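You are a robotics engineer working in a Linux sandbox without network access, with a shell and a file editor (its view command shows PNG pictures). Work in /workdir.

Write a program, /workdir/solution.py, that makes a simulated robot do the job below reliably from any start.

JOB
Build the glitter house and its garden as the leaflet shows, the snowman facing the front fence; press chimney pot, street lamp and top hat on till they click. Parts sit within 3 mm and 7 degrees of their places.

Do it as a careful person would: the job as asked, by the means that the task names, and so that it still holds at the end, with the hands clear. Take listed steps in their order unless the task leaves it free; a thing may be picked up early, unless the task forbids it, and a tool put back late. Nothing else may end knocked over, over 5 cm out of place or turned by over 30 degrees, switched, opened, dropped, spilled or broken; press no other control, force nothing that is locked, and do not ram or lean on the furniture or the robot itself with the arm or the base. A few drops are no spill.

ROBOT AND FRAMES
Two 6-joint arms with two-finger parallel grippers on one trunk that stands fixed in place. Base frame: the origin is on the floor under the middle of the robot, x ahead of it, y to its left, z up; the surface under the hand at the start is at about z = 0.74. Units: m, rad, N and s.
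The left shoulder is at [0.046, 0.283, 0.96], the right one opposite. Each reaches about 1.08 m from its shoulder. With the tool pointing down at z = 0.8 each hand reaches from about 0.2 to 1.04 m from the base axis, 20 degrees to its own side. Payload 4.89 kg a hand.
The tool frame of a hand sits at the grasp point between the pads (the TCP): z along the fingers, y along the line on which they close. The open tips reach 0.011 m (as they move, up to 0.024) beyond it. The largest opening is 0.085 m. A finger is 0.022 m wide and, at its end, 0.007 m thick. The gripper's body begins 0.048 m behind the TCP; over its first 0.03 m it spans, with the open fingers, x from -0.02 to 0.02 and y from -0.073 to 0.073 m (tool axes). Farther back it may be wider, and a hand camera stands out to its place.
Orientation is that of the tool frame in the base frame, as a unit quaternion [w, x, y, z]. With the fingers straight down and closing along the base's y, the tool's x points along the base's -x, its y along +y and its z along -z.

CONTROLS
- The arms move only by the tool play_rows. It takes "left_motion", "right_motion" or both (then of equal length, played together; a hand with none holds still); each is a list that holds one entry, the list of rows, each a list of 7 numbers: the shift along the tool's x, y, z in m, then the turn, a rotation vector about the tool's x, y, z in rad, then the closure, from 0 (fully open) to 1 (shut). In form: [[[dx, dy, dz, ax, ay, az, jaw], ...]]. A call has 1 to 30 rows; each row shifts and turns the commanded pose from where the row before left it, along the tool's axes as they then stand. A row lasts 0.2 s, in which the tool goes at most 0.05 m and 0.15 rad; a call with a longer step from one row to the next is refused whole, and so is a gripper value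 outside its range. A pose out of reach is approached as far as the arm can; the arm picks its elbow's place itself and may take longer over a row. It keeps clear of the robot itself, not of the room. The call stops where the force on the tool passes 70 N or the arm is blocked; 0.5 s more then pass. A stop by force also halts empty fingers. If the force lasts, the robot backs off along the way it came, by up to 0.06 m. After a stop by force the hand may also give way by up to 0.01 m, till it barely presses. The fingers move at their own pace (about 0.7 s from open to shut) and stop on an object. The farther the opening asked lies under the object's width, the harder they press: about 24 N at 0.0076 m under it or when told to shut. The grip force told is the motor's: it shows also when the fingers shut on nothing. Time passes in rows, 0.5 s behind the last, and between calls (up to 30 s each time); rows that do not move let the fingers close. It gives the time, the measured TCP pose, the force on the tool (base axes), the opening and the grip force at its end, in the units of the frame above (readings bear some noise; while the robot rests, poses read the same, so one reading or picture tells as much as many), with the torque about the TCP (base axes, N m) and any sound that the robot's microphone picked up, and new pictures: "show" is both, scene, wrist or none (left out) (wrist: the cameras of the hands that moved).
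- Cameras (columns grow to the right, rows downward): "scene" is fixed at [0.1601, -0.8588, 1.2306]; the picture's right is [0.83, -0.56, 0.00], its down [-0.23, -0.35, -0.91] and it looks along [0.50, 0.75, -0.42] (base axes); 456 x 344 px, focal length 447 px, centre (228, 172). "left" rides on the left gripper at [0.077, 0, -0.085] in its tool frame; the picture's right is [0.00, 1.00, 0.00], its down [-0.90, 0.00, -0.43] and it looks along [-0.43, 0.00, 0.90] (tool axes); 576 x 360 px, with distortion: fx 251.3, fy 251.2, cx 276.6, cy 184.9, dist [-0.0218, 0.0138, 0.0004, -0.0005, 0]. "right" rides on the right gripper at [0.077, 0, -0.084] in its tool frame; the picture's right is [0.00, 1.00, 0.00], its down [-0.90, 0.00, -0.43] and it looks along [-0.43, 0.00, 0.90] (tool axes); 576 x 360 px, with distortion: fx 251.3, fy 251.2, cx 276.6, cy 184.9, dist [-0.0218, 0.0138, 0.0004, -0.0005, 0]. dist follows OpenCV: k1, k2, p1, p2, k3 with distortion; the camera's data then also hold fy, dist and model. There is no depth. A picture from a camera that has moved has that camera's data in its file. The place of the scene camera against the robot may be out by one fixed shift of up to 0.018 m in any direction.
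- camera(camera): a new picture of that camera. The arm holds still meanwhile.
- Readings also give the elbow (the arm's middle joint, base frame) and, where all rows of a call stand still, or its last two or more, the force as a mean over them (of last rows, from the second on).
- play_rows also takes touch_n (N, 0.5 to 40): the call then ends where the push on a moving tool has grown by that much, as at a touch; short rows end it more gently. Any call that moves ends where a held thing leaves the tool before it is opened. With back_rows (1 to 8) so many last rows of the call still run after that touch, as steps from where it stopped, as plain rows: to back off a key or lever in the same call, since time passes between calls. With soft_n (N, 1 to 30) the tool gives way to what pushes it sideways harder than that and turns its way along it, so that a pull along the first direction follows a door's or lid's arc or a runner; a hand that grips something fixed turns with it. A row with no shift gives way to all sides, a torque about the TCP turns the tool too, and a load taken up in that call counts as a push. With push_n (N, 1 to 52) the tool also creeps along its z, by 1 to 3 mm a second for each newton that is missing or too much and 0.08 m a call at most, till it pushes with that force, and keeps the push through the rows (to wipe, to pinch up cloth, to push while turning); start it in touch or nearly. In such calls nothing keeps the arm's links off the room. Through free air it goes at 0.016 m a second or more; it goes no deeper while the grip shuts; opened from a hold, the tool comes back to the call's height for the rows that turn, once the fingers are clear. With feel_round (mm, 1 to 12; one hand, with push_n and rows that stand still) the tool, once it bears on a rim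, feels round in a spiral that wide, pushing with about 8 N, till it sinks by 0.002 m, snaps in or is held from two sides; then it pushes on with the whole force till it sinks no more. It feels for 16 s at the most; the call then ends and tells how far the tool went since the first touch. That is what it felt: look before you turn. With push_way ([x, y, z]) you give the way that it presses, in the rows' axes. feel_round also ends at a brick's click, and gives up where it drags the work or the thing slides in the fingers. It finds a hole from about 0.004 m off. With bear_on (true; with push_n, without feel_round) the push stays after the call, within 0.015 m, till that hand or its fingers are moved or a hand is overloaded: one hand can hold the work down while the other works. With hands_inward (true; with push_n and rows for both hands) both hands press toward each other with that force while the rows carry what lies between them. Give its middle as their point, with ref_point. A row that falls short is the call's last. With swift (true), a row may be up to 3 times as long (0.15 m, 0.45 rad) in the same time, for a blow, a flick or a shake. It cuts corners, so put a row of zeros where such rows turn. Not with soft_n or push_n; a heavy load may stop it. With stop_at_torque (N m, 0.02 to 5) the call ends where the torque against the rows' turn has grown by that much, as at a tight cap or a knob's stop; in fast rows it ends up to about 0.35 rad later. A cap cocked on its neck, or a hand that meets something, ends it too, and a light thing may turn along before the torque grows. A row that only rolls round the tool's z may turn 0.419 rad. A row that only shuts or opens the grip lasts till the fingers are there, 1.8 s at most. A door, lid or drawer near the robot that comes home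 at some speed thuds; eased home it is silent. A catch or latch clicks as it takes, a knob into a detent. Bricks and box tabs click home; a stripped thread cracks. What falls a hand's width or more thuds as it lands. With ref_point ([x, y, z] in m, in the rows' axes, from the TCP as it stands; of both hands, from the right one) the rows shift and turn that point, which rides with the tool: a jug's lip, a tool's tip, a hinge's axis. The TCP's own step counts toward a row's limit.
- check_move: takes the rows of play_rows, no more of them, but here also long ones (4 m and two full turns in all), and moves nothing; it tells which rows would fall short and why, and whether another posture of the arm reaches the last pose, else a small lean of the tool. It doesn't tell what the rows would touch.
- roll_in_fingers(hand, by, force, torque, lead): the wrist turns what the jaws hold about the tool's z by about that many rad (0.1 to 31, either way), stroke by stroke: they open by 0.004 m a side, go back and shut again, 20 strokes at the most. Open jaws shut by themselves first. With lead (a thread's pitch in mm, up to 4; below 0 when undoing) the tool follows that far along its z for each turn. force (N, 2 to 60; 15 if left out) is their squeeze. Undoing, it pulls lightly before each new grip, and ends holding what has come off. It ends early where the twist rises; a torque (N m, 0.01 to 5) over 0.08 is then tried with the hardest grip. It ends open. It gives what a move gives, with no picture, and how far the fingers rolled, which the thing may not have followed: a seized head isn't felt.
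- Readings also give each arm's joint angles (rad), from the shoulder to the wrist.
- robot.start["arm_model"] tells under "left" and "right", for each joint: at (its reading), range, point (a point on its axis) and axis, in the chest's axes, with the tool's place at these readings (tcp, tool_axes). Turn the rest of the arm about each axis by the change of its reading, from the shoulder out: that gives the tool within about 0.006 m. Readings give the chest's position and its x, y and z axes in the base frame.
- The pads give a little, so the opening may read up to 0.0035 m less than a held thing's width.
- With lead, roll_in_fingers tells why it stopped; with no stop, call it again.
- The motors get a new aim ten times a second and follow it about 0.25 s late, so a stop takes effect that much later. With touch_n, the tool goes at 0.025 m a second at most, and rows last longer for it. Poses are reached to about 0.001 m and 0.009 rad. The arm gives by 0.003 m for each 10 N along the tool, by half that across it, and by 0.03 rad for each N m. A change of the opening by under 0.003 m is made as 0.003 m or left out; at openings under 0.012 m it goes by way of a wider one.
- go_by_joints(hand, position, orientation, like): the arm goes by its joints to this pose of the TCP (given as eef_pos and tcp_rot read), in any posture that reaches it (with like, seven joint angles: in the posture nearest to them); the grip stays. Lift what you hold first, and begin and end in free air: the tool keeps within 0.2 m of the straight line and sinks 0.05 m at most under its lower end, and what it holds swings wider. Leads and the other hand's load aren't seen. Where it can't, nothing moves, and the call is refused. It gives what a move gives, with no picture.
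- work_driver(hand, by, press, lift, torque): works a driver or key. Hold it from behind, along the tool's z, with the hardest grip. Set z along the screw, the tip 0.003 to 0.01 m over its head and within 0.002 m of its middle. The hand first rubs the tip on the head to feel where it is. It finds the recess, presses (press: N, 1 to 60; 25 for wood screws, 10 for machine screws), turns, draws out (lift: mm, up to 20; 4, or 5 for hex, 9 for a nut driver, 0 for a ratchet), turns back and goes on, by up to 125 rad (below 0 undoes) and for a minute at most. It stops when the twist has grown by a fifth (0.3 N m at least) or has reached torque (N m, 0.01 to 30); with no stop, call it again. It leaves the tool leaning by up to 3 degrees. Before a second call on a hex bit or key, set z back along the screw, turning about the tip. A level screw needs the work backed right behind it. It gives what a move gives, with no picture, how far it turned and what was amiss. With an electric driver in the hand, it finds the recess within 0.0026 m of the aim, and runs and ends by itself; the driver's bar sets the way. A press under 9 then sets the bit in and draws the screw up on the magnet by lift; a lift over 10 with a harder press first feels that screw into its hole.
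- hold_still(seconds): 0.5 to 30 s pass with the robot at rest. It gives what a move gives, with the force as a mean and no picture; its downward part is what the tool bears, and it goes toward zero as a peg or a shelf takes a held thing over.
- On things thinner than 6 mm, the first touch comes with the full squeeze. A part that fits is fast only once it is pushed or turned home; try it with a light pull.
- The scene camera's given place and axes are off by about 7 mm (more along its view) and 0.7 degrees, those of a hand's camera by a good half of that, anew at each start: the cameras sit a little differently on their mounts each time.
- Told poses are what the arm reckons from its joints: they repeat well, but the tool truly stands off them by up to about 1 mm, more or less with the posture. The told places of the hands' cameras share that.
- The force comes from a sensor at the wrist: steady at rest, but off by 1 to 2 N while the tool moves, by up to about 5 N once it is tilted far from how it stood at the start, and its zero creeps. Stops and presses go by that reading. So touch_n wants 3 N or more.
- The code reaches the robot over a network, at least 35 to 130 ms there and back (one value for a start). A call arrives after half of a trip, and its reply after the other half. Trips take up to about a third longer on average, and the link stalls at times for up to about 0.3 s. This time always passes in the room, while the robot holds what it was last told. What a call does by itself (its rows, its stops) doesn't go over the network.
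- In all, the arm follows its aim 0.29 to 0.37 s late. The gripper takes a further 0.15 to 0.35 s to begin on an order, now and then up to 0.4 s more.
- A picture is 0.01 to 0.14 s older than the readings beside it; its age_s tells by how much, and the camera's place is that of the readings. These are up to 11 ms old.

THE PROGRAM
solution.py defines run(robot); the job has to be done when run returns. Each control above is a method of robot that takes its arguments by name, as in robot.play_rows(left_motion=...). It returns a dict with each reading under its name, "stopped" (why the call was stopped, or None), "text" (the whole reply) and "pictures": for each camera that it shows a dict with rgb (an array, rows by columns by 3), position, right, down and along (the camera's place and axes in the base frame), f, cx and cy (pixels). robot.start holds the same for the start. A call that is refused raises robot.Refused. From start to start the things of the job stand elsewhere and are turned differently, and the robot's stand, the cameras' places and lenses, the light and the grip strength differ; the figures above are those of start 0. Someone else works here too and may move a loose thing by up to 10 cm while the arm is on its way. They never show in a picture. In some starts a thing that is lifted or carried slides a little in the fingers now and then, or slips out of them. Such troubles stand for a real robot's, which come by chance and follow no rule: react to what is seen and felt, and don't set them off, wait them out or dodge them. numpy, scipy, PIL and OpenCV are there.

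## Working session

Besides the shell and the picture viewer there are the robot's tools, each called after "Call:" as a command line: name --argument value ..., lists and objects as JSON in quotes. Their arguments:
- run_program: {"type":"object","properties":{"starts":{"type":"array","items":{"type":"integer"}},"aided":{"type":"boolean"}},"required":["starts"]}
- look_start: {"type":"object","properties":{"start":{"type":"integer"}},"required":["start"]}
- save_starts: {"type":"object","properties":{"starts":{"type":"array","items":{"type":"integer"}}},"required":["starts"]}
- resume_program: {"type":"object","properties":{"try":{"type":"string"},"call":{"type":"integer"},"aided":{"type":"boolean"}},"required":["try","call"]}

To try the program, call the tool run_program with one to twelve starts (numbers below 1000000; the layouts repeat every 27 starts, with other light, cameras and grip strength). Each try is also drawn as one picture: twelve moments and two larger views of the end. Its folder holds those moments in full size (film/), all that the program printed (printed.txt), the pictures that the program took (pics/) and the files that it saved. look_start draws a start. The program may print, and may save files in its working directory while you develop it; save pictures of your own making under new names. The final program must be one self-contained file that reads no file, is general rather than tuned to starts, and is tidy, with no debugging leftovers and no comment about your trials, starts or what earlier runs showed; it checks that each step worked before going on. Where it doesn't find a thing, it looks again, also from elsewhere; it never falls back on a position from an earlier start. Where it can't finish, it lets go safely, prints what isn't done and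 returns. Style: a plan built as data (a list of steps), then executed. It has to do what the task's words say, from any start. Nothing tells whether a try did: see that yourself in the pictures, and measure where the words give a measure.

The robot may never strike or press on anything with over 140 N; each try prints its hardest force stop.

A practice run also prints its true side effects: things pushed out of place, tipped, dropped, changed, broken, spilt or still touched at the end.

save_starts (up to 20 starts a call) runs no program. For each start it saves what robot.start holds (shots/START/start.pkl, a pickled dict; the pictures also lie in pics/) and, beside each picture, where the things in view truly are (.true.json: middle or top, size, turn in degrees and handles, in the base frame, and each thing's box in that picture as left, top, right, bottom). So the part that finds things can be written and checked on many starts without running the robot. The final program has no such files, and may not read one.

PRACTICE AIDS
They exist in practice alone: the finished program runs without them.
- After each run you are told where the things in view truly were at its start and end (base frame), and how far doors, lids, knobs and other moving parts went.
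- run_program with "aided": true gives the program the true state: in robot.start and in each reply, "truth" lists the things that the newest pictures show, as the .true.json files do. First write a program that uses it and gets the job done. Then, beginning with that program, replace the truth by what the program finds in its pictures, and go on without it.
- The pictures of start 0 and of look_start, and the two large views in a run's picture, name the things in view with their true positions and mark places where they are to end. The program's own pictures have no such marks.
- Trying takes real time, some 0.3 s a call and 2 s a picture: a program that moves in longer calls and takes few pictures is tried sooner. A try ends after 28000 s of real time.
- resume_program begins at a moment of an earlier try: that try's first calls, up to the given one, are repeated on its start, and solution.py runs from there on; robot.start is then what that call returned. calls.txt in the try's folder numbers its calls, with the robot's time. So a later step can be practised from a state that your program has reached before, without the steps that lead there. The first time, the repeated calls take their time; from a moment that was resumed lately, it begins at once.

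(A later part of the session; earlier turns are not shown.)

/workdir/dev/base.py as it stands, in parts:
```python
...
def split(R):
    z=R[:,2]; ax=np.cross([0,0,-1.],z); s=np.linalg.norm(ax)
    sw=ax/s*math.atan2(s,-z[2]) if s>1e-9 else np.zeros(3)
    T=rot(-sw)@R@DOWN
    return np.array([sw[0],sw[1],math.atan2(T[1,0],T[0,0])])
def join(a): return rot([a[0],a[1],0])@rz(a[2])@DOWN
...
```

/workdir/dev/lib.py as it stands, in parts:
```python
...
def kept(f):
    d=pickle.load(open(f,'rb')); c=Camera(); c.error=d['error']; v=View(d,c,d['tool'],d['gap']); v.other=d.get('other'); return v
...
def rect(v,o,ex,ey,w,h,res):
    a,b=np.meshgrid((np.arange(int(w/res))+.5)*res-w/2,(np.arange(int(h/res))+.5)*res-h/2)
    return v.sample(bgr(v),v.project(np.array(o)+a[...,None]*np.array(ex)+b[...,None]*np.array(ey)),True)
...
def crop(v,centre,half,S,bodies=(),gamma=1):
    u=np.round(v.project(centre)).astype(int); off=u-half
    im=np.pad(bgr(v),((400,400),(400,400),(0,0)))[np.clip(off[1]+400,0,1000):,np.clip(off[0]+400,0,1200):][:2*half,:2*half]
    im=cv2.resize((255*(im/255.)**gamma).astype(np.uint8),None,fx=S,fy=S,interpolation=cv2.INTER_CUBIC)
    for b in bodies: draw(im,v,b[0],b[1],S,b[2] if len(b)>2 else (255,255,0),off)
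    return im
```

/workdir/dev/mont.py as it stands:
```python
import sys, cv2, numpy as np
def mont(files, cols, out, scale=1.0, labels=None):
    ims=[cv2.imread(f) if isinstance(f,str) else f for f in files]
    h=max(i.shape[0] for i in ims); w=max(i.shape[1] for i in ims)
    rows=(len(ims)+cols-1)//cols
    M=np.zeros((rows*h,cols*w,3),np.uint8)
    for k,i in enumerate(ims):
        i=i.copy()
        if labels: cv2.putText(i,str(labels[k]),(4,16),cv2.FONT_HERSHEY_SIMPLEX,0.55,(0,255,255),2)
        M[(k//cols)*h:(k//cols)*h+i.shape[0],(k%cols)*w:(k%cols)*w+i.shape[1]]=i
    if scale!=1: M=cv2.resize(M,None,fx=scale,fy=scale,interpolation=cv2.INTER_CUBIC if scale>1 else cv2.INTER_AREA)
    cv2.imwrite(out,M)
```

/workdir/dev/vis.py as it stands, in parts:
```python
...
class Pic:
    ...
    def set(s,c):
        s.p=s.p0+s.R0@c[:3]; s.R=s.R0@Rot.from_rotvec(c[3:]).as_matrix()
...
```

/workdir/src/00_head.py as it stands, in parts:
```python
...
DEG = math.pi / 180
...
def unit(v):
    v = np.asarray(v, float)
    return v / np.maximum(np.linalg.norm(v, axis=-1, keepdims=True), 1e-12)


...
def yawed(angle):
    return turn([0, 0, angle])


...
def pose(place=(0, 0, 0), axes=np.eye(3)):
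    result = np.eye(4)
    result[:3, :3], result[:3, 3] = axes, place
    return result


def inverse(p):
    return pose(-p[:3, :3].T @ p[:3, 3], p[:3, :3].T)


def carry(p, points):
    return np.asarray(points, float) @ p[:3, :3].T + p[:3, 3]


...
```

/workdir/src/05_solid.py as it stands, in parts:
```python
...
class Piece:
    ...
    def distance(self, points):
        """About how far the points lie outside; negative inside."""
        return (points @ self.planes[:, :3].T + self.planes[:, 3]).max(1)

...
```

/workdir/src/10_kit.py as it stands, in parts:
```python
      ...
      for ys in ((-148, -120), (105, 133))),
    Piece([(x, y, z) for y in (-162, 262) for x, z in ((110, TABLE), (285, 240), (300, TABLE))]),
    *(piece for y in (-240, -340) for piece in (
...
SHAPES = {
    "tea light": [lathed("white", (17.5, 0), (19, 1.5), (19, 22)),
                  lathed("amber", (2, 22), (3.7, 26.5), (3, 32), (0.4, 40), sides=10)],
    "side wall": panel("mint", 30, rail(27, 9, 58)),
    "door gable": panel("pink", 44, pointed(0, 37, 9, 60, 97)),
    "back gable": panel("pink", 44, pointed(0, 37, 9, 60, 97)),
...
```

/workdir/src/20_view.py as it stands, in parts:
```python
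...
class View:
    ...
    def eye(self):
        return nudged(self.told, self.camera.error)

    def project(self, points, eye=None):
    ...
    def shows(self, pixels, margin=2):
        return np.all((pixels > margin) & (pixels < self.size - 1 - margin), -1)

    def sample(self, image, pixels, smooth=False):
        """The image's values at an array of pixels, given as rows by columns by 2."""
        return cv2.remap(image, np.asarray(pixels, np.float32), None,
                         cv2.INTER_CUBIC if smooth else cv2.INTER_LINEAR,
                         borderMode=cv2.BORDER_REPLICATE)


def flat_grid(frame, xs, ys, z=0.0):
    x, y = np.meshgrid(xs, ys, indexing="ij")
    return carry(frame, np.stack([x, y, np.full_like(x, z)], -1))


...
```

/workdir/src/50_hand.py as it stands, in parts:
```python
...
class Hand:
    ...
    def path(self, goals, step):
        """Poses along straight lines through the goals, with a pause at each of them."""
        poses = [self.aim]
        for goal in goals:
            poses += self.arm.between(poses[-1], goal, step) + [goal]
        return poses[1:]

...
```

Call:
run_program --starts '[1,3,4,8,9,11,12,16,20,22]' --aided true

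```text
start 1: the program ran to its end; ended at 120 s after 33 calls; force stops 0; side effects: none; picture: runs/013_start1/film.png
truly, at the start (base frame, m): side wall middle [0.636, 0.355, 0.778], turned -90.0 degrees; side wall middle [0.566, 0.355, 0.778], turned -90.0 degrees; back gable middle [0.636, 0.262, 0.798], turned -90.0 degrees; door gable middle [0.566, 0.262, 0.798], turned -90.0 degrees; garden gate middle [0.496, 0.262, 0.772], turned -90.0 degrees; picket fence middle [0.496, 0.355, 0.769], turned -90.0 degrees; picket fence middle [0.496, 0.44, 0.769], turned -90.0 degrees; picket fence middle [0.566, 0.44, 0.769], turned -90.0 degrees; picket fence middle [0.636, 0.44, 0.769], turned -90.0 degrees; small glitter tree middle [0.433, -0.303, 0.777], turned -97.0 degrees; small glitter tree middle [0.459, -0.459, 0.754], turned -147.0 degrees; tall glitter tree middle [0.632, -0.333, 0.783], turned -142.0 degrees; battery tea light middle [0.474, -0.154, 0.769], turned -100.0 degrees; glitter roof middle [0.608, -0.172, 0.788], turned -90.0 degrees; snowman middle [0.501, -0.21, 0.778], turned -90.0 degrees; chimney pot middle [0.441, -0.262, 0.757], turned -30.0 degrees
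truly, at the end (base frame, m): side wall middle [0.636, 0.355, 0.778], turned -90.0 degrees; side wall middle [0.566, 0.355, 0.778], turned -90.0 degrees; back gable middle [0.636, 0.262, 0.798], turned -90.0 degrees; door gable middle [0.566, 0.262, 0.798], turned -90.0 degrees; garden gate middle [0.496, 0.262, 0.772], turned -90.0 degrees; picket fence middle [0.496, 0.355, 0.769], turned -90.0 degrees; picket fence middle [0.496, 0.44, 0.769], turned -90.0 degrees; picket fence middle [0.566, 0.44, 0.769], turned -90.0 degrees; picket fence middle [0.636, 0.44, 0.769], turned -90.0 degrees; small glitter tree middle [0.433, -0.303, 0.777], turned -97.0 degrees; small glitter tree middle [0.459, -0.459, 0.754], turned -147.0 degrees; tall glitter tree middle [0.632, -0.333, 0.783], turned -142.0 degrees; battery tea light middle [0.474, -0.154, 0.769], turned -100.0 degrees; glitter roof middle [0.608, -0.172, 0.788], turned -90.0 degrees; snowman middle [0.501, -0.21, 0.778], turned -90.0 degrees; chimney pot middle [0.441, -0.262, 0.757], turned -30.0 degrees

start 3: the program ran to its end; ended at 120 s after 33 calls; force stops 0; side effects: none; picture: runs/013_start3/film.png
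truly, at the start (base frame, m): side wall middle [0.686, 0.255, 0.778], turned -90.0 degrees; side wall middle [0.616, 0.255, 0.778], turned -90.0 degrees; back gable middle [0.686, 0.162, 0.798], turned -90.0 degrees; door gable middle [0.616, 0.162, 0.798], turned -90.0 degrees; garden gate middle [0.546, 0.162, 0.772], turned -90.0 degrees; picket fence middle [0.546, 0.255, 0.769], turned -90.0 degrees; picket fence middle [0.546, 0.34, 0.769], turned -90.0 degrees; picket fence middle [0.616, 0.34, 0.769], turned -90.0 degrees; picket fence middle [0.686, 0.34, 0.769], turned -90.0 degrees; small glitter tree middle [0.488, -0.363, 0.777], turned -31.0 degrees; small glitter tree middle [0.482, -0.262, 0.777], turned -134.0 degrees; tall glitter tree middle [0.706, -0.431, 0.783], turned 59.0 degrees; battery tea light middle [0.557, -0.222, 0.769], turned -123.0 degrees; glitter roof middle [0.658, -0.272, 0.788], turned -90.0 degrees; snowman middle [0.551, -0.31, 0.778], turned -90.0 degrees; chimney pot middle [0.628, -0.519, 0.748], turned 3.0 degrees
truly, at the end (base frame, m): side wall middle [0.686, 0.255, 0.778], turned -90.0 degrees; side wall middle [0.616, 0.255, 0.778], turned -90.0 degrees; back gable middle [0.686, 0.162, 0.798], turned -90.0 degrees; door gable middle [0.616, 0.162, 0.798], turned -90.0 degrees; garden gate middle [0.546, 0.162, 0.772], turned -90.0 degrees; picket fence middle [0.546, 0.255, 0.769], turned -90.0 degrees; picket fence middle [0.546, 0.34, 0.769], turned -90.0 degrees; picket fence middle [0.616, 0.34, 0.769], turned -90.0 degrees; picket fence middle [0.686, 0.34, 0.769], turned -90.0 degrees; small glitter tree middle [0.488, -0.363, 0.777], turned -31.0 degrees; small glitter tree middle [0.482, -0.262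, 0.777], turned -134.0 degrees; tall glitter tree middle [0.706, -0.431, 0.783], turned 59.0 degrees; battery tea light middle [0.557, -0.222, 0.769], turned -123.0 degrees; glitter roof middle [0.658, -0.272, 0.788], turned -90.0 degrees; snowman middle [0.551, -0.31, 0.778], turned -90.0 degrees; chimney pot middle [0.628, -0.519, 0.748], turned 3.0 degrees

start 4: the program ran to its end; ended at 121 s after 33 calls; force stops 0; side effects: none; picture: runs/013_start4/film.png
truly, at the start (base frame, m): side wall middle [0.736, 0.255, 0.778], turned -90.0 degrees; side wall middle [0.666, 0.255, 0.778], turned -90.0 degrees; back gable middle [0.736, 0.162, 0.798], turned -90.0 degrees; door gable middle [0.666, 0.162, 0.798], turned -90.0 degrees; garden gate middle [0.596, 0.162, 0.772], turned -90.0 degrees; picket fence middle [0.596, 0.255, 0.769], turned -90.0 degrees; picket fence middle [0.596, 0.34, 0.769], turned -90.0 degrees; picket fence middle [0.666, 0.34, 0.769], turned -90.0 degrees; picket fence middle [0.736, 0.34, 0.769], turned -90.0 degrees; small glitter tree middle [0.666, -0.38, 0.777], turned -90.0 degrees; small glitter tree middle [0.581, -0.489, 0.768], turned 86.0 degrees; tall glitter tree middle [0.73, -0.486, 0.774], turned 38.0 degrees; battery tea light middle [0.582, -0.245, 0.769], turned 141.0 degrees; glitter roof middle [0.702, -0.266, 0.788], turned -73.0 degrees; snowman middle [0.601, -0.31, 0.778], turned -90.0 degrees; chimney pot middle [0.534, -0.175, 0.757], turned 29.0 degrees
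truly, at the end (base frame, m): side wall middle [0.736, 0.255, 0.778], turned -90.0 degrees; side wall middle [0.666, 0.255, 0.778], turned -90.0 degrees; back gable middle [0.736, 0.162, 0.798], turned -90.0 degrees; door gable middle [0.666, 0.162, 0.798], turned -90.0 degrees; garden gate middle [0.596, 0.162, 0.772], turned -90.0 degrees; picket fence middle [0.596, 0.255, 0.769], turned -90.0 degrees; picket fence middle [0.596, 0.34, 0.769], turned -90.0 degrees; picket fence middle [0.666, 0.34, 0.769], turned -90.0 degrees; picket fence middle [0.736, 0.34, 0.769], turned -90.0 degrees; small glitter tree middle [0.666, -0.38, 0.777], turned -90.0 degrees; small glitter tree middle [0.581, -0.489, 0.768], turned 86.0 degrees; tall glitter tree middle [0.73, -0.486, 0.774], turned 38.0 degrees; battery tea light middle [0.582, -0.245, 0.769], turned 141.0 degrees; glitter roof middle [0.702, -0.266, 0.788], turned -73.0 degrees; snowman middle [0.601, -0.31, 0.778], turned -90.0 degrees; chimney pot middle [0.534, -0.175, 0.757], turned 29.0 degrees

start 8: the program ran to its end; ended at 123 s after 33 calls; force stops 0; side effects: none; picture: runs/013_start8/film.png
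truly, at the start (base frame, m): side wall middle [0.586, 0.255, 0.778], turned -90.0 degrees; side wall middle [0.516, 0.255, 0.778], turned -90.0 degrees; back gable middle [0.586, 0.162, 0.798], turned -90.0 degrees; door gable middle [0.516, 0.162, 0.798], turned -90.0 degrees; garden gate middle [0.446, 0.162, 0.772], turned -90.0 degrees; picket fence middle [0.446, 0.255, 0.769], turned -90.0 degrees; picket fence middle [0.446, 0.34, 0.769], turned -90.0 degrees; picket fence middle [0.516, 0.34, 0.769], turned -90.0 degrees; picket fence middle [0.586, 0.34, 0.769], turned -90.0 degrees; small glitter tree middle [0.485, -0.309, 0.762], turned -39.0 degrees; small glitter tree middle [0.382, -0.452, 0.777], turned -46.0 degrees; tall glitter tree middle [0.586, -0.38, 0.783], turned -90.0 degrees; battery tea light middle [0.435, -0.222, 0.769], turned -50.0 degrees; glitter roof middle [0.551, -0.257, 0.788], turned 115.0 degrees; snowman middle [0.454, -0.299, 0.778], turned -38.0 degrees; chimney pot middle [0.385, -0.346, 0.757], turned 132.0 degrees
truly, at the end (base frame, m): side wall middle [0.586, 0.255, 0.778], turned -90.0 degrees; side wall middle [0.516, 0.255, 0.778], turned -90.0 degrees; back gable middle [0.586, 0.162, 0.798], turned -90.0 degrees; door gable middle [0.516, 0.162, 0.798], turned -90.0 degrees; garden gate middle [0.446, 0.162, 0.772], turned -90.0 degrees; picket fence middle [0.446, 0.255, 0.769], turned -90.0 degrees; picket fence middle [0.446, 0.34, 0.769], turned -90.0 degrees; picket fence middle [0.516, 0.34, 0.769], turned -90.0 degrees; picket fence middle [0.586, 0.34, 0.769], turned -90.0 degrees; small glitter tree middle [0.485, -0.309, 0.762], turned -39.0 degrees; tall glitter tree middle [0.586, -0.38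, 0.783], turned -90.0 degrees; battery tea light middle [0.435, -0.222, 0.769], turned -50.0 degrees; glitter roof middle [0.551, -0.257, 0.788], turned 115.0 degrees; snowman middle [0.454, -0.299, 0.778], turned -38.0 degrees; chimney pot middle [0.385, -0.346, 0.757], turned 132.0 degrees; street lamp middle [0.606, -0.47, 0.756], turned -2.0 degrees

start 9: the program ran to its end; ended at 122 s after 33 calls; force stops 0; side effects: none; picture: runs/013_start9/film.png
truly, at the start (base frame, m): side wall middle [0.736, 0.305, 0.778], turned -90.0 degrees; side wall middle [0.666, 0.305, 0.778], turned -90.0 degrees; back gable middle [0.736, 0.212, 0.798], turned -90.0 degrees; door gable middle [0.666, 0.212, 0.798], turned -90.0 degrees; garden gate middle [0.596, 0.212, 0.772], turned -90.0 degrees; picket fence middle [0.596, 0.305, 0.769], turned -90.0 degrees; picket fence middle [0.596, 0.39, 0.769], turned -90.0 degrees; picket fence middle [0.666, 0.39, 0.769], turned -90.0 degrees; picket fence middle [0.736, 0.39, 0.769], turned -90.0 degrees; small glitter tree middle [0.533, -0.198, 0.777], turned -97.0 degrees; small glitter tree middle [0.54, -0.308, 0.777], turned 34.0 degrees; tall glitter tree middle [0.729, -0.437, 0.774], turned 180.0 degrees; battery tea light middle [0.608, -0.206, 0.769], turned -25.0 degrees; glitter roof middle [0.708, -0.222, 0.788], turned -90.0 degrees; snowman middle [0.601, -0.26, 0.778], turned -90.0 degrees; chimney pot middle [0.558, -0.403, 0.757], turned -4.0 degrees
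truly, at the end (base frame, m): side wall middle [0.736, 0.305, 0.778], turned -90.0 degrees; side wall middle [0.666, 0.305, 0.778], turned -90.0 degrees; back gable middle [0.736, 0.212, 0.798], turned -90.0 degrees; door gable middle [0.666, 0.212, 0.798], turned -90.0 degrees; garden gate middle [0.596, 0.212, 0.772], turned -90.0 degrees; picket fence middle [0.596, 0.305, 0.769], turned -90.0 degrees; picket fence middle [0.596, 0.39, 0.769], turned -90.0 degrees; picket fence middle [0.666, 0.39, 0.769], turned -90.0 degrees; picket fence middle [0.736, 0.39, 0.769], turned -90.0 degrees; small glitter tree middle [0.533, -0.198, 0.777], turned -97.0 degrees; small glitter tree middle [0.54, -0.308, 0.777], turned 34.0 degrees; tall glitter tree middle [0.729, -0.437, 0.774], turned 180.0 degrees; battery tea light middle [0.608, -0.206, 0.769], turned -25.0 degrees; glitter roof middle [0.708, -0.222, 0.788], turned -90.0 degrees; snowman middle [0.601, -0.26, 0.778], turned -90.0 degrees; chimney pot middle [0.558, -0.403, 0.757], turned -4.0 degrees

start 11: the program ran to its end; ended at 121 s after 33 calls; force stops 0; side effects: none; picture: runs/013_start11/film.png
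truly, at the start (base frame, m): side wall middle [0.586, 0.355, 0.778], turned -90.0 degrees; side wall middle [0.516, 0.355, 0.778], turned -90.0 degrees; back gable middle [0.586, 0.262, 0.798], turned -90.0 degrees; door gable middle [0.516, 0.262, 0.798], turned -90.0 degrees; garden gate middle [0.446, 0.262, 0.772], turned -90.0 degrees; picket fence middle [0.446, 0.355, 0.769], turned -90.0 degrees; picket fence middle [0.446, 0.44, 0.769], turned -90.0 degrees; picket fence middle [0.516, 0.44, 0.769], turned -90.0 degrees; picket fence middle [0.586, 0.44, 0.769], turned -90.0 degrees; small glitter tree middle [0.516, -0.28, 0.777], turned -90.0 degrees; small glitter tree middle [0.509, -0.362, 0.777], turned 93.0 degrees; tall glitter tree middle [0.456, -0.361, 0.783], turned -2.0 degrees; battery tea light middle [0.418, -0.128, 0.769], turned 171.0 degrees; glitter roof middle [0.558, -0.172, 0.788], turned -90.0 degrees; snowman middle [0.451, -0.21, 0.778], turned -90.0 degrees; chimney pot middle [0.614, -0.398, 0.747], turned -174.0 degrees
truly, at the end (base frame, m): side wall middle [0.586, 0.355, 0.778], turned -90.0 degrees; side wall middle [0.516, 0.355, 0.778], turned -90.0 degrees; back gable middle [0.586, 0.262, 0.798], turned -90.0 degrees; door gable middle [0.516, 0.262, 0.798], turned -90.0 degrees; garden gate middle [0.446, 0.262, 0.772], turned -90.0 degrees; picket fence middle [0.446, 0.355, 0.769], turned -90.0 degrees; picket fence middle [0.446, 0.44, 0.769], turned -90.0 degrees; picket fence middle [0.516, 0.44, 0.769], turned -90.0 degrees; picket fence middle [0.586, 0.44, 0.769], turned -90.0 degrees; small glitter tree middle [0.516, -0.28, 0.777], turned -90.0 degrees; small glitter tree middle [0.509, -0.362,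 0.777], turned 93.0 degrees; tall glitter tree middle [0.456, -0.361, 0.783], turned -2.0 degrees; battery tea light middle [0.418, -0.128, 0.769], turned 171.0 degrees; glitter roof middle [0.558, -0.172, 0.788], turned -90.0 degrees; snowman middle [0.451, -0.21, 0.778], turned -90.0 degrees; chimney pot middle [0.614, -0.398, 0.747], turned -174.0 degrees

start 12: the program ran to its end; ended at 119 s after 33 calls; force stops 0; side effects: none; picture: runs/013_start12/film.png
truly, at the start (base frame, m): side wall middle [0.736, 0.255, 0.778], turned -90.0 degrees; side wall middle [0.666, 0.255, 0.778], turned -90.0 degrees; back gable middle [0.736, 0.162, 0.798], turned -90.0 degrees; door gable middle [0.666, 0.162, 0.798], turned -90.0 degrees; garden gate middle [0.596, 0.162, 0.772], turned -90.0 degrees; picket fence middle [0.596, 0.255, 0.769], turned -90.0 degrees; picket fence middle [0.596, 0.34, 0.769], turned -90.0 degrees; picket fence middle [0.666, 0.34, 0.769], turned -90.0 degrees; picket fence middle [0.736, 0.34, 0.769], turned -90.0 degrees; small glitter tree middle [0.674, -0.457, 0.762], turned 154.0 degrees; small glitter tree middle [0.725, -0.556, 0.753], turned 165.0 degrees; tall glitter tree middle [0.736, -0.38, 0.783], turned -90.0 degrees; battery tea light middle [0.64, -0.232, 0.769], turned -36.0 degrees; glitter roof middle [0.735, -0.277, 0.788], turned 86.0 degrees; snowman middle [0.601, -0.31, 0.778], turned -90.0 degrees; chimney pot middle [0.747, -0.426, 0.757], turned -62.0 degrees
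truly, at the end (base frame, m): side wall middle [0.736, 0.255, 0.778], turned -90.0 degrees; side wall middle [0.666, 0.255, 0.778], turned -90.0 degrees; back gable middle [0.736, 0.162, 0.798], turned -90.0 degrees; door gable middle [0.666, 0.162, 0.798], turned -90.0 degrees; garden gate middle [0.596, 0.162, 0.772], turned -90.0 degrees; picket fence middle [0.596, 0.255, 0.769], turned -90.0 degrees; picket fence middle [0.596, 0.34, 0.769], turned -90.0 degrees; picket fence middle [0.666, 0.34, 0.769], turned -90.0 degrees; picket fence middle [0.736, 0.34, 0.769], turned -90.0 degrees; small glitter tree middle [0.674, -0.457, 0.762], turned 154.0 degrees; small glitter tree middle [0.725, -0.556, 0.753], turned 165.0 degrees; tall glitter tree middle [0.736, -0.38, 0.783], turned -90.0 degrees; battery tea light middle [0.64, -0.232, 0.769], turned -36.0 degrees; glitter roof middle [0.735, -0.277, 0.788], turned 86.0 degrees; snowman middle [0.601, -0.31, 0.778], turned -90.0 degrees; chimney pot middle [0.747, -0.426, 0.757], turned -62.0 degrees

start 16: the program ran to its end; ended at 120 s after 33 calls; force stops 0; side effects: none; picture: runs/013_start16/film.png
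truly, at the start (base frame, m): side wall middle [0.736, 0.255, 0.778], turned -90.0 degrees; side wall middle [0.666, 0.255, 0.778], turned -90.0 degrees; back gable middle [0.736, 0.162, 0.798], turned -90.0 degrees; door gable middle [0.666, 0.162, 0.798], turned -90.0 degrees; garden gate middle [0.596, 0.162, 0.772], turned -90.0 degrees; picket fence middle [0.596, 0.255, 0.769], turned -90.0 degrees; picket fence middle [0.596, 0.34, 0.769], turned -90.0 degrees; picket fence middle [0.666, 0.34, 0.769], turned -90.0 degrees; picket fence middle [0.736, 0.34, 0.769], turned -90.0 degrees; small glitter tree middle [0.54, -0.394, 0.777], turned 157.0 degrees; small glitter tree middle [0.541, -0.157, 0.777], turned 139.0 degrees; tall glitter tree middle [0.547, -0.468, 0.783], turned 4.0 degrees; battery tea light middle [0.616, -0.258, 0.769], turned -134.0 degrees; glitter roof middle [0.741, -0.274, 0.784], turned 174.0 degrees; snowman middle [0.601, -0.31, 0.778], turned -90.0 degrees; chimney pot middle [0.55, -0.25, 0.757], turned 15.0 degrees
truly, at the end (base frame, m): side wall middle [0.736, 0.255, 0.778], turned -90.0 degrees; side wall middle [0.666, 0.255, 0.778], turned -90.0 degrees; back gable middle [0.736, 0.162, 0.798], turned -90.0 degrees; door gable middle [0.666, 0.162, 0.798], turned -90.0 degrees; garden gate middle [0.596, 0.162, 0.772], turned -90.0 degrees; picket fence middle [0.596, 0.255, 0.769], turned -90.0 degrees; picket fence middle [0.596, 0.34, 0.769], turned -90.0 degrees; picket fence middle [0.666, 0.34, 0.769], turned -90.0 degrees; picket fence middle [0.736, 0.34, 0.769], turned -90.0 degrees; small glitter tree middle [0.54, -0.394, 0.777], turned 157.0 degrees; small glitter tree middle [0.541, -0.157, 0.777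], turned 139.0 degrees; tall glitter tree middle [0.547, -0.468, 0.783], turned 4.0 degrees; battery tea light middle [0.616, -0.258, 0.769], turned -134.0 degrees; glitter roof middle [0.741, -0.274, 0.784], turned 174.0 degrees; snowman middle [0.601, -0.31, 0.778], turned -90.0 degrees; chimney pot middle [0.55, -0.25, 0.757], turned 15.0 degrees

start 20: the program ran to its end; ended at 119 s after 33 calls; force stops 0; side effects: none; picture: runs/013_start20/film.png
truly, at the start (base frame, m): side wall middle [0.686, 0.355, 0.778], turned -90.0 degrees; side wall middle [0.616, 0.355, 0.778], turned -90.0 degrees; back gable middle [0.686, 0.262, 0.798], turned -90.0 degrees; door gable middle [0.616, 0.262, 0.798], turned -90.0 degrees; garden gate middle [0.546, 0.262, 0.772], turned -90.0 degrees; picket fence middle [0.546, 0.355, 0.769], turned -90.0 degrees; picket fence middle [0.546, 0.44, 0.769], turned -90.0 degrees; picket fence middle [0.616, 0.44, 0.769], turned -90.0 degrees; picket fence middle [0.686, 0.44, 0.769], turned -90.0 degrees; small glitter tree middle [0.484, -0.102, 0.777], turned 96.0 degrees; small glitter tree middle [0.504, -0.31, 0.777], turned 18.0 degrees; tall glitter tree middle [0.494, -0.244, 0.783], turned -15.0 degrees; battery tea light middle [0.551, -0.142, 0.769], turned -90.0 degrees; glitter roof middle [0.658, -0.172, 0.788], turned -90.0 degrees; snowman middle [0.551, -0.21, 0.778], turned -90.0 degrees; chimney pot middle [0.724, -0.372, 0.748], turned 77.0 degrees
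truly, at the end (base frame, m): side wall middle [0.686, 0.355, 0.778], turned -90.0 degrees; side wall middle [0.616, 0.355, 0.778], turned -90.0 degrees; back gable middle [0.686, 0.262, 0.798], turned -90.0 degrees; door gable middle [0.616, 0.262, 0.798], turned -90.0 degrees; garden gate middle [0.546, 0.262, 0.772], turned -90.0 degrees; picket fence middle [0.546, 0.355, 0.769], turned -90.0 degrees; picket fence middle [0.546, 0.44, 0.769], turned -90.0 degrees; picket fence middle [0.616, 0.44, 0.769], turned -90.0 degrees; picket fence middle [0.686, 0.44, 0.769], turned -90.0 degrees; small glitter tree middle [0.484, -0.102, 0.777], turned 96.0 degrees; small glitter tree middle [0.504, -0.31, 0.777], turned 18.0 degrees; tall glitter tree middle [0.494, -0.244, 0.783], turned -15.0 degrees; battery tea light middle [0.551, -0.142, 0.769], turned -90.0 degrees; glitter roof middle [0.658, -0.172, 0.788], turned -90.0 degrees; snowman middle [0.551, -0.21, 0.778], turned -90.0 degrees; chimney pot middle [0.724, -0.372, 0.748], turned 77.0 degrees

start 22: the program ran to its end; ended at 119 s after 33 calls; force stops 0; side effects: none; picture: runs/013_start22/film.png
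truly, at the start (base frame, m): side wall middle [0.636, 0.205, 0.778], turned -90.0 degrees; side wall middle [0.566, 0.205, 0.778], turned -90.0 degrees; back gable middle [0.636, 0.112, 0.798], turned -90.0 degrees; door gable middle [0.566, 0.112, 0.798], turned -90.0 degrees; garden gate middle [0.496, 0.112, 0.772], turned -90.0 degrees; picket fence middle [0.496, 0.205, 0.769], turned -90.0 degrees; picket fence middle [0.496, 0.29, 0.769], turned -90.0 degrees; picket fence middle [0.566, 0.29, 0.769], turned -90.0 degrees; picket fence middle [0.636, 0.29, 0.769], turned -90.0 degrees; small glitter tree middle [0.504, -0.506, 0.762], turned 4.0 degrees; small glitter tree middle [0.446, -0.517, 0.777], turned 67.0 degrees; tall glitter tree middle [0.527, -0.528, 0.783], turned 24.0 degrees; battery tea light middle [0.485, -0.279, 0.769], turned 158.0 degrees; glitter roof middle [0.608, -0.322, 0.788], turned -90.0 degrees; snowman middle [0.501, -0.36, 0.778], turned -90.0 degrees; chimney pot middle [0.46, -0.373, 0.757], turned 117.0 degrees
truly, at the end (base frame, m): side wall middle [0.636, 0.205, 0.778], turned -90.0 degrees; side wall middle [0.566, 0.205, 0.778], turned -90.0 degrees; back gable middle [0.636, 0.112, 0.798], turned -90.0 degrees; door gable middle [0.566, 0.112, 0.798], turned -90.0 degrees; garden gate middle [0.496, 0.112, 0.772], turned -90.0 degrees; picket fence middle [0.496, 0.205, 0.769], turned -90.0 degrees; picket fence middle [0.496, 0.29, 0.769], turned -90.0 degrees; picket fence middle [0.566, 0.29, 0.769], turned -90.0 degrees; picket fence middle [0.636, 0.29, 0.769], turned -90.0 degrees; small glitter tree middle [0.504, -0.506, 0.762], turned 4.0 degrees; small glitter tree middle [0.446, -0.517, 0.777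], turned 67.0 degrees; tall glitter tree middle [0.527, -0.528, 0.783], turned 24.0 degrees; battery tea light middle [0.485, -0.279, 0.769], turned 158.0 degrees; glitter roof middle [0.608, -0.322, 0.788], turned -90.0 degrees; snowman middle [0.501, -0.36, 0.778], turned -90.0 degrees; chimney pot middle [0.46, -0.373, 0.757], turned 117.0 degrees
```

```bash
cd /workdir/dev; grep -h " cal " ../runs/01[23]*/log.txt | cut -c1-150 | awk '{print $1,substr($3,1,4),substr($4,1,4)}' | tr '\n' ';'; cat >> lib.py <<'E'
NAMES={'side wall':'side wall','back gable':'back gable','door gable':'door gable','garden gate':'gate','picket fence':'fence','small glitter tree':'small tree','tall glitter tree':'tall tree','battery tea light':'tea light','glitter roof':'roof','snowman':'snowman','chimney pot':'chimney pot','street lamp':'street lamp','top hat':'top hat'}
DATA=sorted(glob.glob('/workdir/runs/01[23]_start*/'),key=lambda r:int(r[:-1].split('start')[1]))
def sno(r): return int(r.rstrip('/').split('start')[1])
def data(r):
    d=json.load(open(r+'truth.json')); return np.array(d['kr']),np.array(d['kl']),d['things']
E
cat > m8.py <<'E'
from lib import *
ims=[];ls=[]
for r in DATA:
    kr,kl,T=data(r); v=kept(r+'survey2.pkl')
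    ims.append(rect(v,carry(kr,[-0.0,-0.3,-0.01]),[0,-1,0],[-1,0,0],0.44,0.33,0.00112))
    v=kept(r+'leaflet.pkl'); up=unit([175,0,262])
    ls.append(rect(v,carry(kr,[0.1975,0.05,0.109]),[0,-1,0],-up,0.44,0.33,0.0011))
mont(ims,4,'../v/a.png',labels=[sno(r) for r in DATA]); mont(ls,4,'../v/b.png',labels=[sno(r) for r in DATA])
E
python3 m8.py
```

```text
left 0.88 1.0;right 0.75 1.0;left 0.90 1.0;right 0.90 1.0;left 0.80 1.0;right 0.79 1.0;left 0.88 1.0;right 0.69 1.0;left 0.90 1.0;right 0.82 1.0;left 0.88 1.0;right 0.85 1.0;left 0.82 1.0;right 0.67 0.99;left 0.73 1.0;right 0.89 1.0;left 0.87 1.0;right 0.80 1.0;left 0.83 1.0;right 0.82 1.0;left 0.86 1.0;right 0.88 1.0;left 0.89 1.0;right 0.88 1.0;
```

View /workdir/v/a.png

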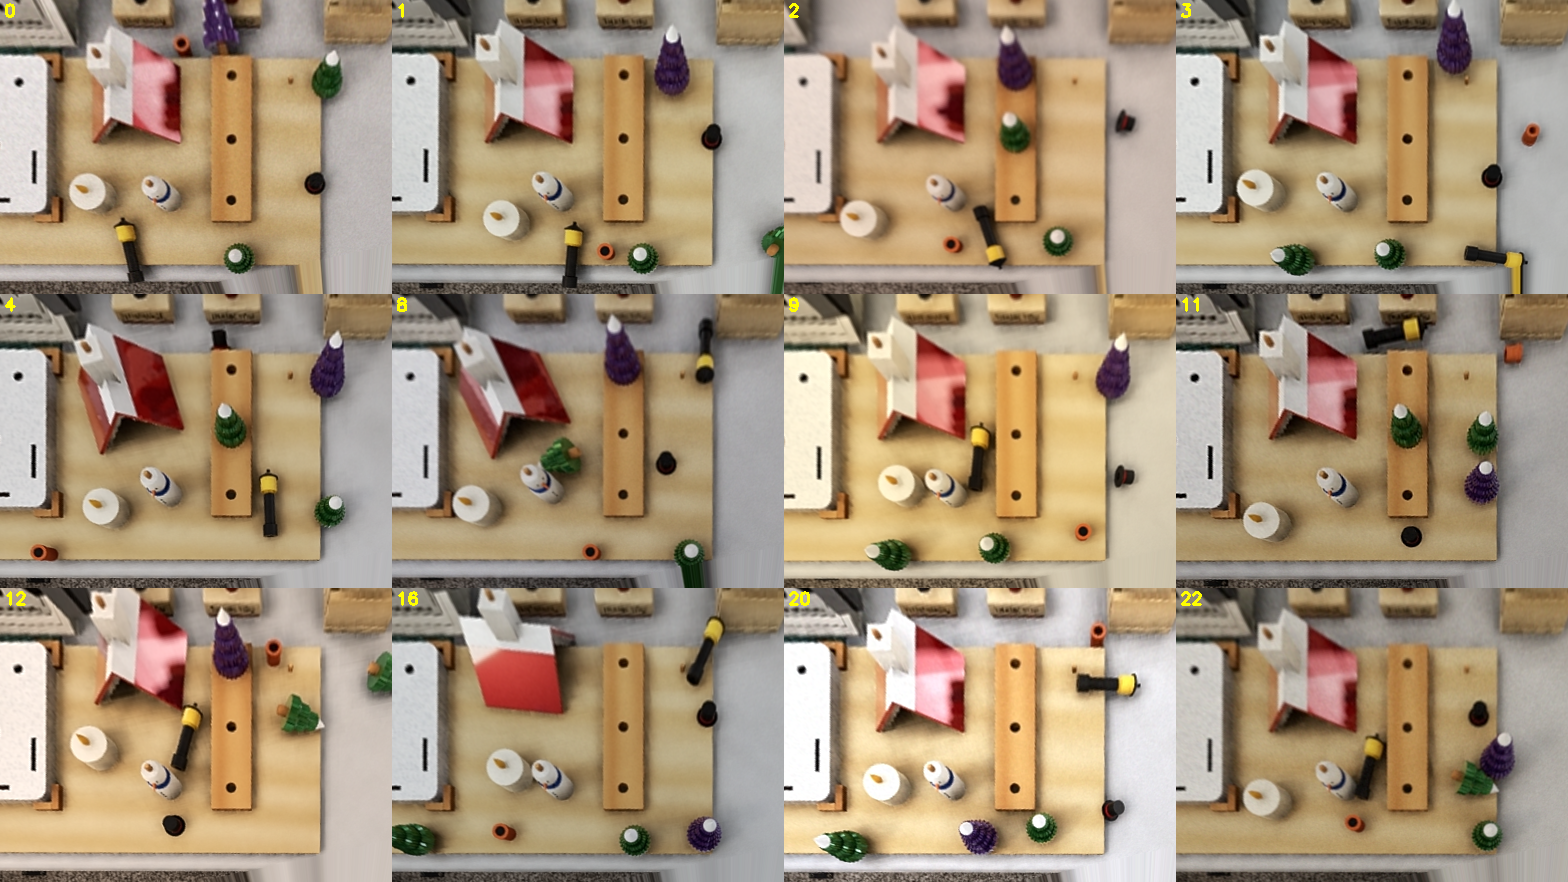

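View /workdir/v/b.png

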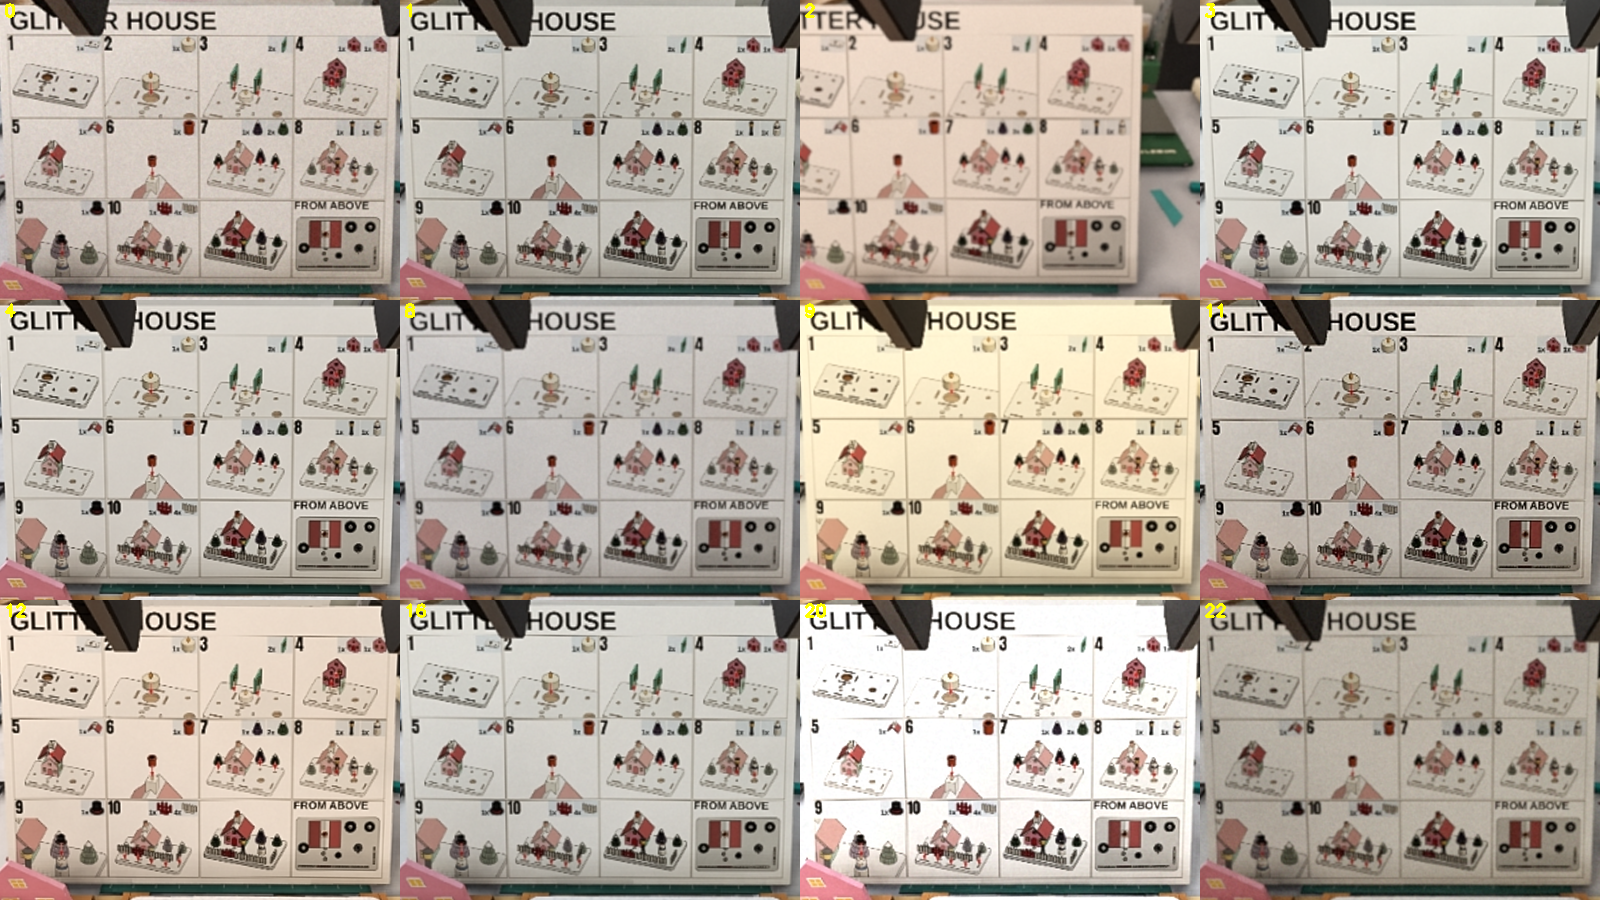

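```bash
cd /workdir/dev; sed -i 's/for y in (-162, 262) for x, z/for y in (-162, 380) for x, z/' ../src/10_kit.py; cat > c1.py <<'E'
from lib import *
def plate_white(v,kit):
    p=v.project(flat_grid(kit,np.arange(-.07,.07,.004),np.arange(-.115,.115,.004))); ok=v.shows(p)&(p[...,1]<230)
    return np.median(v.sample(v.rgb,p)[ok],0) if ok.sum()>100 else None
S={}
for r in DATA:
    kr,kl,T=data(r); out=[]
    for side,k,names in (('right',kr,['survey0','survey1','survey2','survey3']+[f'close{n}_{j}' for n in range(7) for j in (0,1)]),('left',kl,['rack0','rack1'])):
        ws=[plate_white(kept(r+f'cal_{side}{i}.pkl'),k) for i in range(4)]; W=np.median(ws,0)
        vs=[(n,kept(r+n+'.pkl')) for n in names if os.path.exists(r+n+'.pkl')]
        o=[plate_white(v,k) for n,v in vs]
        if side=='right': print(sno(r),W,' '.join('%.2f'%(w[1]/W[1]) for w in ws+o if w is not None))
        bodies=[]
        for t in T:
            if t['tilt']<2: bodies.append((NAMES[t['name']],pose([*t['centre'][:2],t['foot_top_z'][0]],yawed((t['yaw']+90)*DEG))))
        for n,v in vs:
            hsv=cv2.cvtColor(cv2.GaussianBlur(v.rgb,(0,0),0.7)/W.astype(np.float32),cv2.COLOR_RGB2HSV)
            lab=np.zeros(v.rgb.shape[:2],np.uint8); cols=[None]
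            ps=[(p,f,kind) for kind,f in bodies for p in SHAPES[kind] if carry(inverse(v.eye),f[:3,3])[2]>0.08]
            for p,f,kind in sorted(ps,key=lambda a:-a[0].distance(carry(inverse(a[1]),v.eye[:3,3])[None])[0]):
                cols.append(kind+':'+p.colour); cv2.fillConvexPoly(lab,cv2.convexHull(np.round(v.project(carry(f,p.corners))).astype(np.int32)),len(cols)-1)
            lab[230:]=0
            for c in set(cols[1:]):
                m=cv2.erode(np.isin(lab,[i for i,x in enumerate(cols) if x==c]).astype(np.uint8),np.ones((3,3)))>0
                if m.sum()>3 and (side=='left')==(c.split(':')[0] in ('fence','gate','side wall','door gable','back gable')): S.setdefault(c,[]).append(hsv[m][np.random.randint(0,m.sum(),60)])
            if n.startswith('survey'):
                for c,xs,ys,z in (('board',(-.12,.09),(-.43,-.15),-.013),('strip',(-.08,.09),(-.36,-.32),-.004),('table',(-.1,.1),(-.52,-.46),-.022)):
                    p=v.project(flat_grid(k,np.linspace(*xs,12),np.linspace(*ys,12),z)); ok=v.shows(p)&(v.sample(lab,p)==0); S.setdefault(c,[]).append(v.sample(hsv,p)[ok])
for c in sorted(S):
    a=np.vstack(S[c]); m=np.degrees(np.angle(np.exp(1j*np.radians(a[:,0])).mean())); a[:,0]=(a[:,0]-m+180)%360-180+m
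    q=np.percentile(a,[5,20,50,80,95],axis=0).T; print('%-20s'%c,'H',q[0].round(),'S',q[1].round(2),'V',q[2].round(2))
E
python3 c1.py
```

```text
0 [0.875 0.853 0.844] 1.04 0.97 1.01 0.99 0.96 0.91 1.03 1.01 1.05 0.99 1.05 1.10 1.00 1.01 1.12
1 [0.819 0.829 0.828] 1.01 0.99 1.08 0.95 1.10 1.03 0.98 1.07 1.06 0.99 1.09 0.99 1.05
2 [0.908 0.849 0.809] 1.06 1.02 0.98 0.98 1.04 0.98 1.01 1.01 1.06 0.99 1.02 1.01 1.12
3 [0.82  0.826 0.818] 1.02 1.06 0.94 0.98 1.05 1.15 1.06 1.14 1.08 1.07 1.05 1.08 1.04 1.03
4 [0.883 0.88  0.881] 0.92 0.96 1.04 1.09 1.00 1.05 0.93 0.95 0.89 0.99 1.01 0.93 0.99 0.97 1.03
8 [0.828 0.827 0.839] 1.07 0.95 1.04 0.96 1.05 1.09 0.98 0.98 1.00 1.01 1.02 1.13 1.09 0.94
9 [0.953 0.915 0.815] 1.05 1.00 0.97 1.00 1.09 1.09 1.03 1.03 1.05 1.09 1.07 1.00 1.01 1.08
11 [0.742 0.735 0.727] 1.01 0.99 0.96 1.07 0.98 0.95 1.05 1.00 1.11 1.05 1.01 1.05 1.04
12 [0.858 0.815 0.784] 0.99 1.01 0.98 1.05 1.02 1.14 1.12 1.02 1.13 1.08 1.10 1.09 1.06 1.10
16 [0.831 0.841 0.849] 1.02 1.03 0.98 0.94 0.97 0.91 0.97 0.99 0.96 0.83 1.10 0.98 0.97 0.94
20 [0.997 0.997 0.997] 1.00 1.00 1.00 1.00 1.00 1.00 1.00 1.00 1.00 1.00 1.00 1.00 1.00 1.00 1.00
22 [0.772 0.758 0.734] 1.00 1.00 0.96 1.06 0.99 1.00 1.03 1.00 1.06 1.09 1.05 1.10
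back gable:pink      H [-10.  -6.  -3.  16.  33.] S [0.27 0.39 0.43 0.49 0.63] V [0.54 0.69 0.83 0.9  0.98]
board                H [31. 34. 38. 41. 42.] S [0.29 0.33 0.39 0.52 0.6 ] V [0.47 0.74 0.86 0.94 1.  ]
chimney pot:black    H [ 4. 12. 16. 19. 30.] S [0.09 0.21 0.69 0.84 0.9 ] V [0.07 0.09 0.15 0.31 0.5 ]
chimney pot:clay     H [13. 16. 17. 19. 25.] S [0.54 0.71 0.82 0.9  0.94] V [0.24 0.37 0.52 0.73 0.86]
door gable:pink      H [-14.  -5.  -2.  11.  30.] S [0.2  0.38 0.42 0.53 0.9 ] V [0.44 0.63 0.8  0.89 1.08]
fence:white          H [27. 29. 31. 34. 38.] S [0.05 0.12 0.21 0.31 0.51] V [0.57 0.68 0.81 0.96 1.09]
gate:red             H [-0.  1.  3.  8. 18.] S [0.69 0.78 0.85 0.9  0.95] V [0.35 0.44 0.53 0.7  0.85]
roof:red             H [-3. -0.  2.  7. 18.] S [0.36 0.64 0.76 0.85 0.93] V [0.37 0.48 0.6  0.73 0.9 ]
roof:white           H [ 5. 21. 34. 39. 61.] S [0.01 0.02 0.04 0.11 0.41] V [0.62 0.82 0.94 1.03 1.11]
roof:wood            H [27. 28. 29. 31. 32.] S [0.19 0.32 0.47 0.59 0.64] V [0.54 0.66 0.77 0.84 0.93]
side wall:mint       H [ 35.  46. 127. 141. 159.] S [0.16 0.22 0.26 0.38 0.65] V [0.43 0.53 0.67 0.84 1.02]
small tree:green     H [ 72.  92. 105. 114. 120.] S [0.3  0.48 0.61 0.73 0.84] V [0.14 0.2  0.28 0.37 0.52]
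small tree:white     H [-28.  28.  37.  54. 101.] S [0.   0.01 0.03 0.05 0.14] V [0.78 0.86 0.94 1.   1.07]
small tree:wood      H [ 81.  99. 110. 117. 121.] S [0.43 0.55 0.69 0.81 0.89] V [0.1  0.16 0.23 0.31 0.44]
snowman:blue         H [-140. -136.   30.   37.   40.] S [0.04 0.08 0.14 0.54 0.79] V [0.27 0.38 0.74 0.92 1.01]
snowman:clay         H [20. 22. 24. 27. 37.] S [0.07 0.29 0.66 0.78 0.83] V [0.54 0.65 0.78 0.89 1.  ]
snowman:white        H [30. 33. 35. 37. 40.] S [0.06 0.11 0.19 0.29 0.39] V [0.33 0.51 0.72 0.88 0.99]
snowman:wood         H [28. 29. 30. 32. 35.] S [0.25 0.36 0.53 0.62 0.66] V [0.5  0.61 0.74 0.85 0.96]
strip                H [30. 32. 33. 35. 36.] S [0.51 0.53 0.56 0.59 0.62] V [0.65 0.81 0.88 0.95 1.  ]
table                H [-120.  -43.   26.   42.  116.] S [0.   0.01 0.01 0.02 0.05] V [0.7  0.8  0.86 0.92 0.98]
tall tree:purple     H [-91. -85. -72. -46. -14.] S [0.28 0.42 0.52 0.62 0.75] V [0.16 0.22 0.28 0.37 0.5 ]
tall tree:white      H [-92. -30.  28.  39.  66.] S [0.   0.01 0.03 0.05 0.16] V [0.71 0.87 0.95 1.03 1.09]
tall tree:wood       H [-93. -87. -77. -53. -28.] S [0.41 0.48 0.57 0.68 0.8 ] V [0.15 0.19 0.25 0.34 0.46]
tea light:amber      H [34. 35. 37. 40. 43.] S [0.38 0.56 0.69 0.76 0.8 ] V [0.69 0.77 0.85 0.95 1.02]
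tea light:white      H [34. 36. 40. 44. 53.] S [0.04 0.07 0.11 0.34 0.4 ] V [0.51 0.65 0.95 1.04 1.1 ]
```

```bash
cd /workdir/dev; cat > m8.py <<'E'
from lib import *
ims=[]
def closes(r,name):
    for l in open(r+'log.txt'):
        if l.startswith('IDX'):
            n,nm,c=json.loads(l[4:])
            if nm==name: yield n,c
for s,name,half in ((1,'snowman',48),(8,'snowman',48),(1,'chimney pot',24),(3,'chimney pot',24),(11,'chimney pot',24),(4,'battery tea light',48)):
    r=[x for x in DATA if sno(x)==s][0]; kr,kl,T=data(r)
    for n,c in closes(r,name):
        t=[t for t in T if t['centre']==c][0]
        for k in (0,1):
            v=kept(r+f'close{n}_{k}.pkl')
            b=[(SHAPES[NAMES[name]],pose([*c[:2],t['foot_top_z'][0]],yawed((t['yaw']+90)*DEG)))] if t['tilt']<3 and k==0 else []
            ims.append(crop(v,np.array(c),half,192/half,b,0.8))
mont(ims,4,'../v/a.png')
E
python3 m8.py
```

```text
(no output)
```

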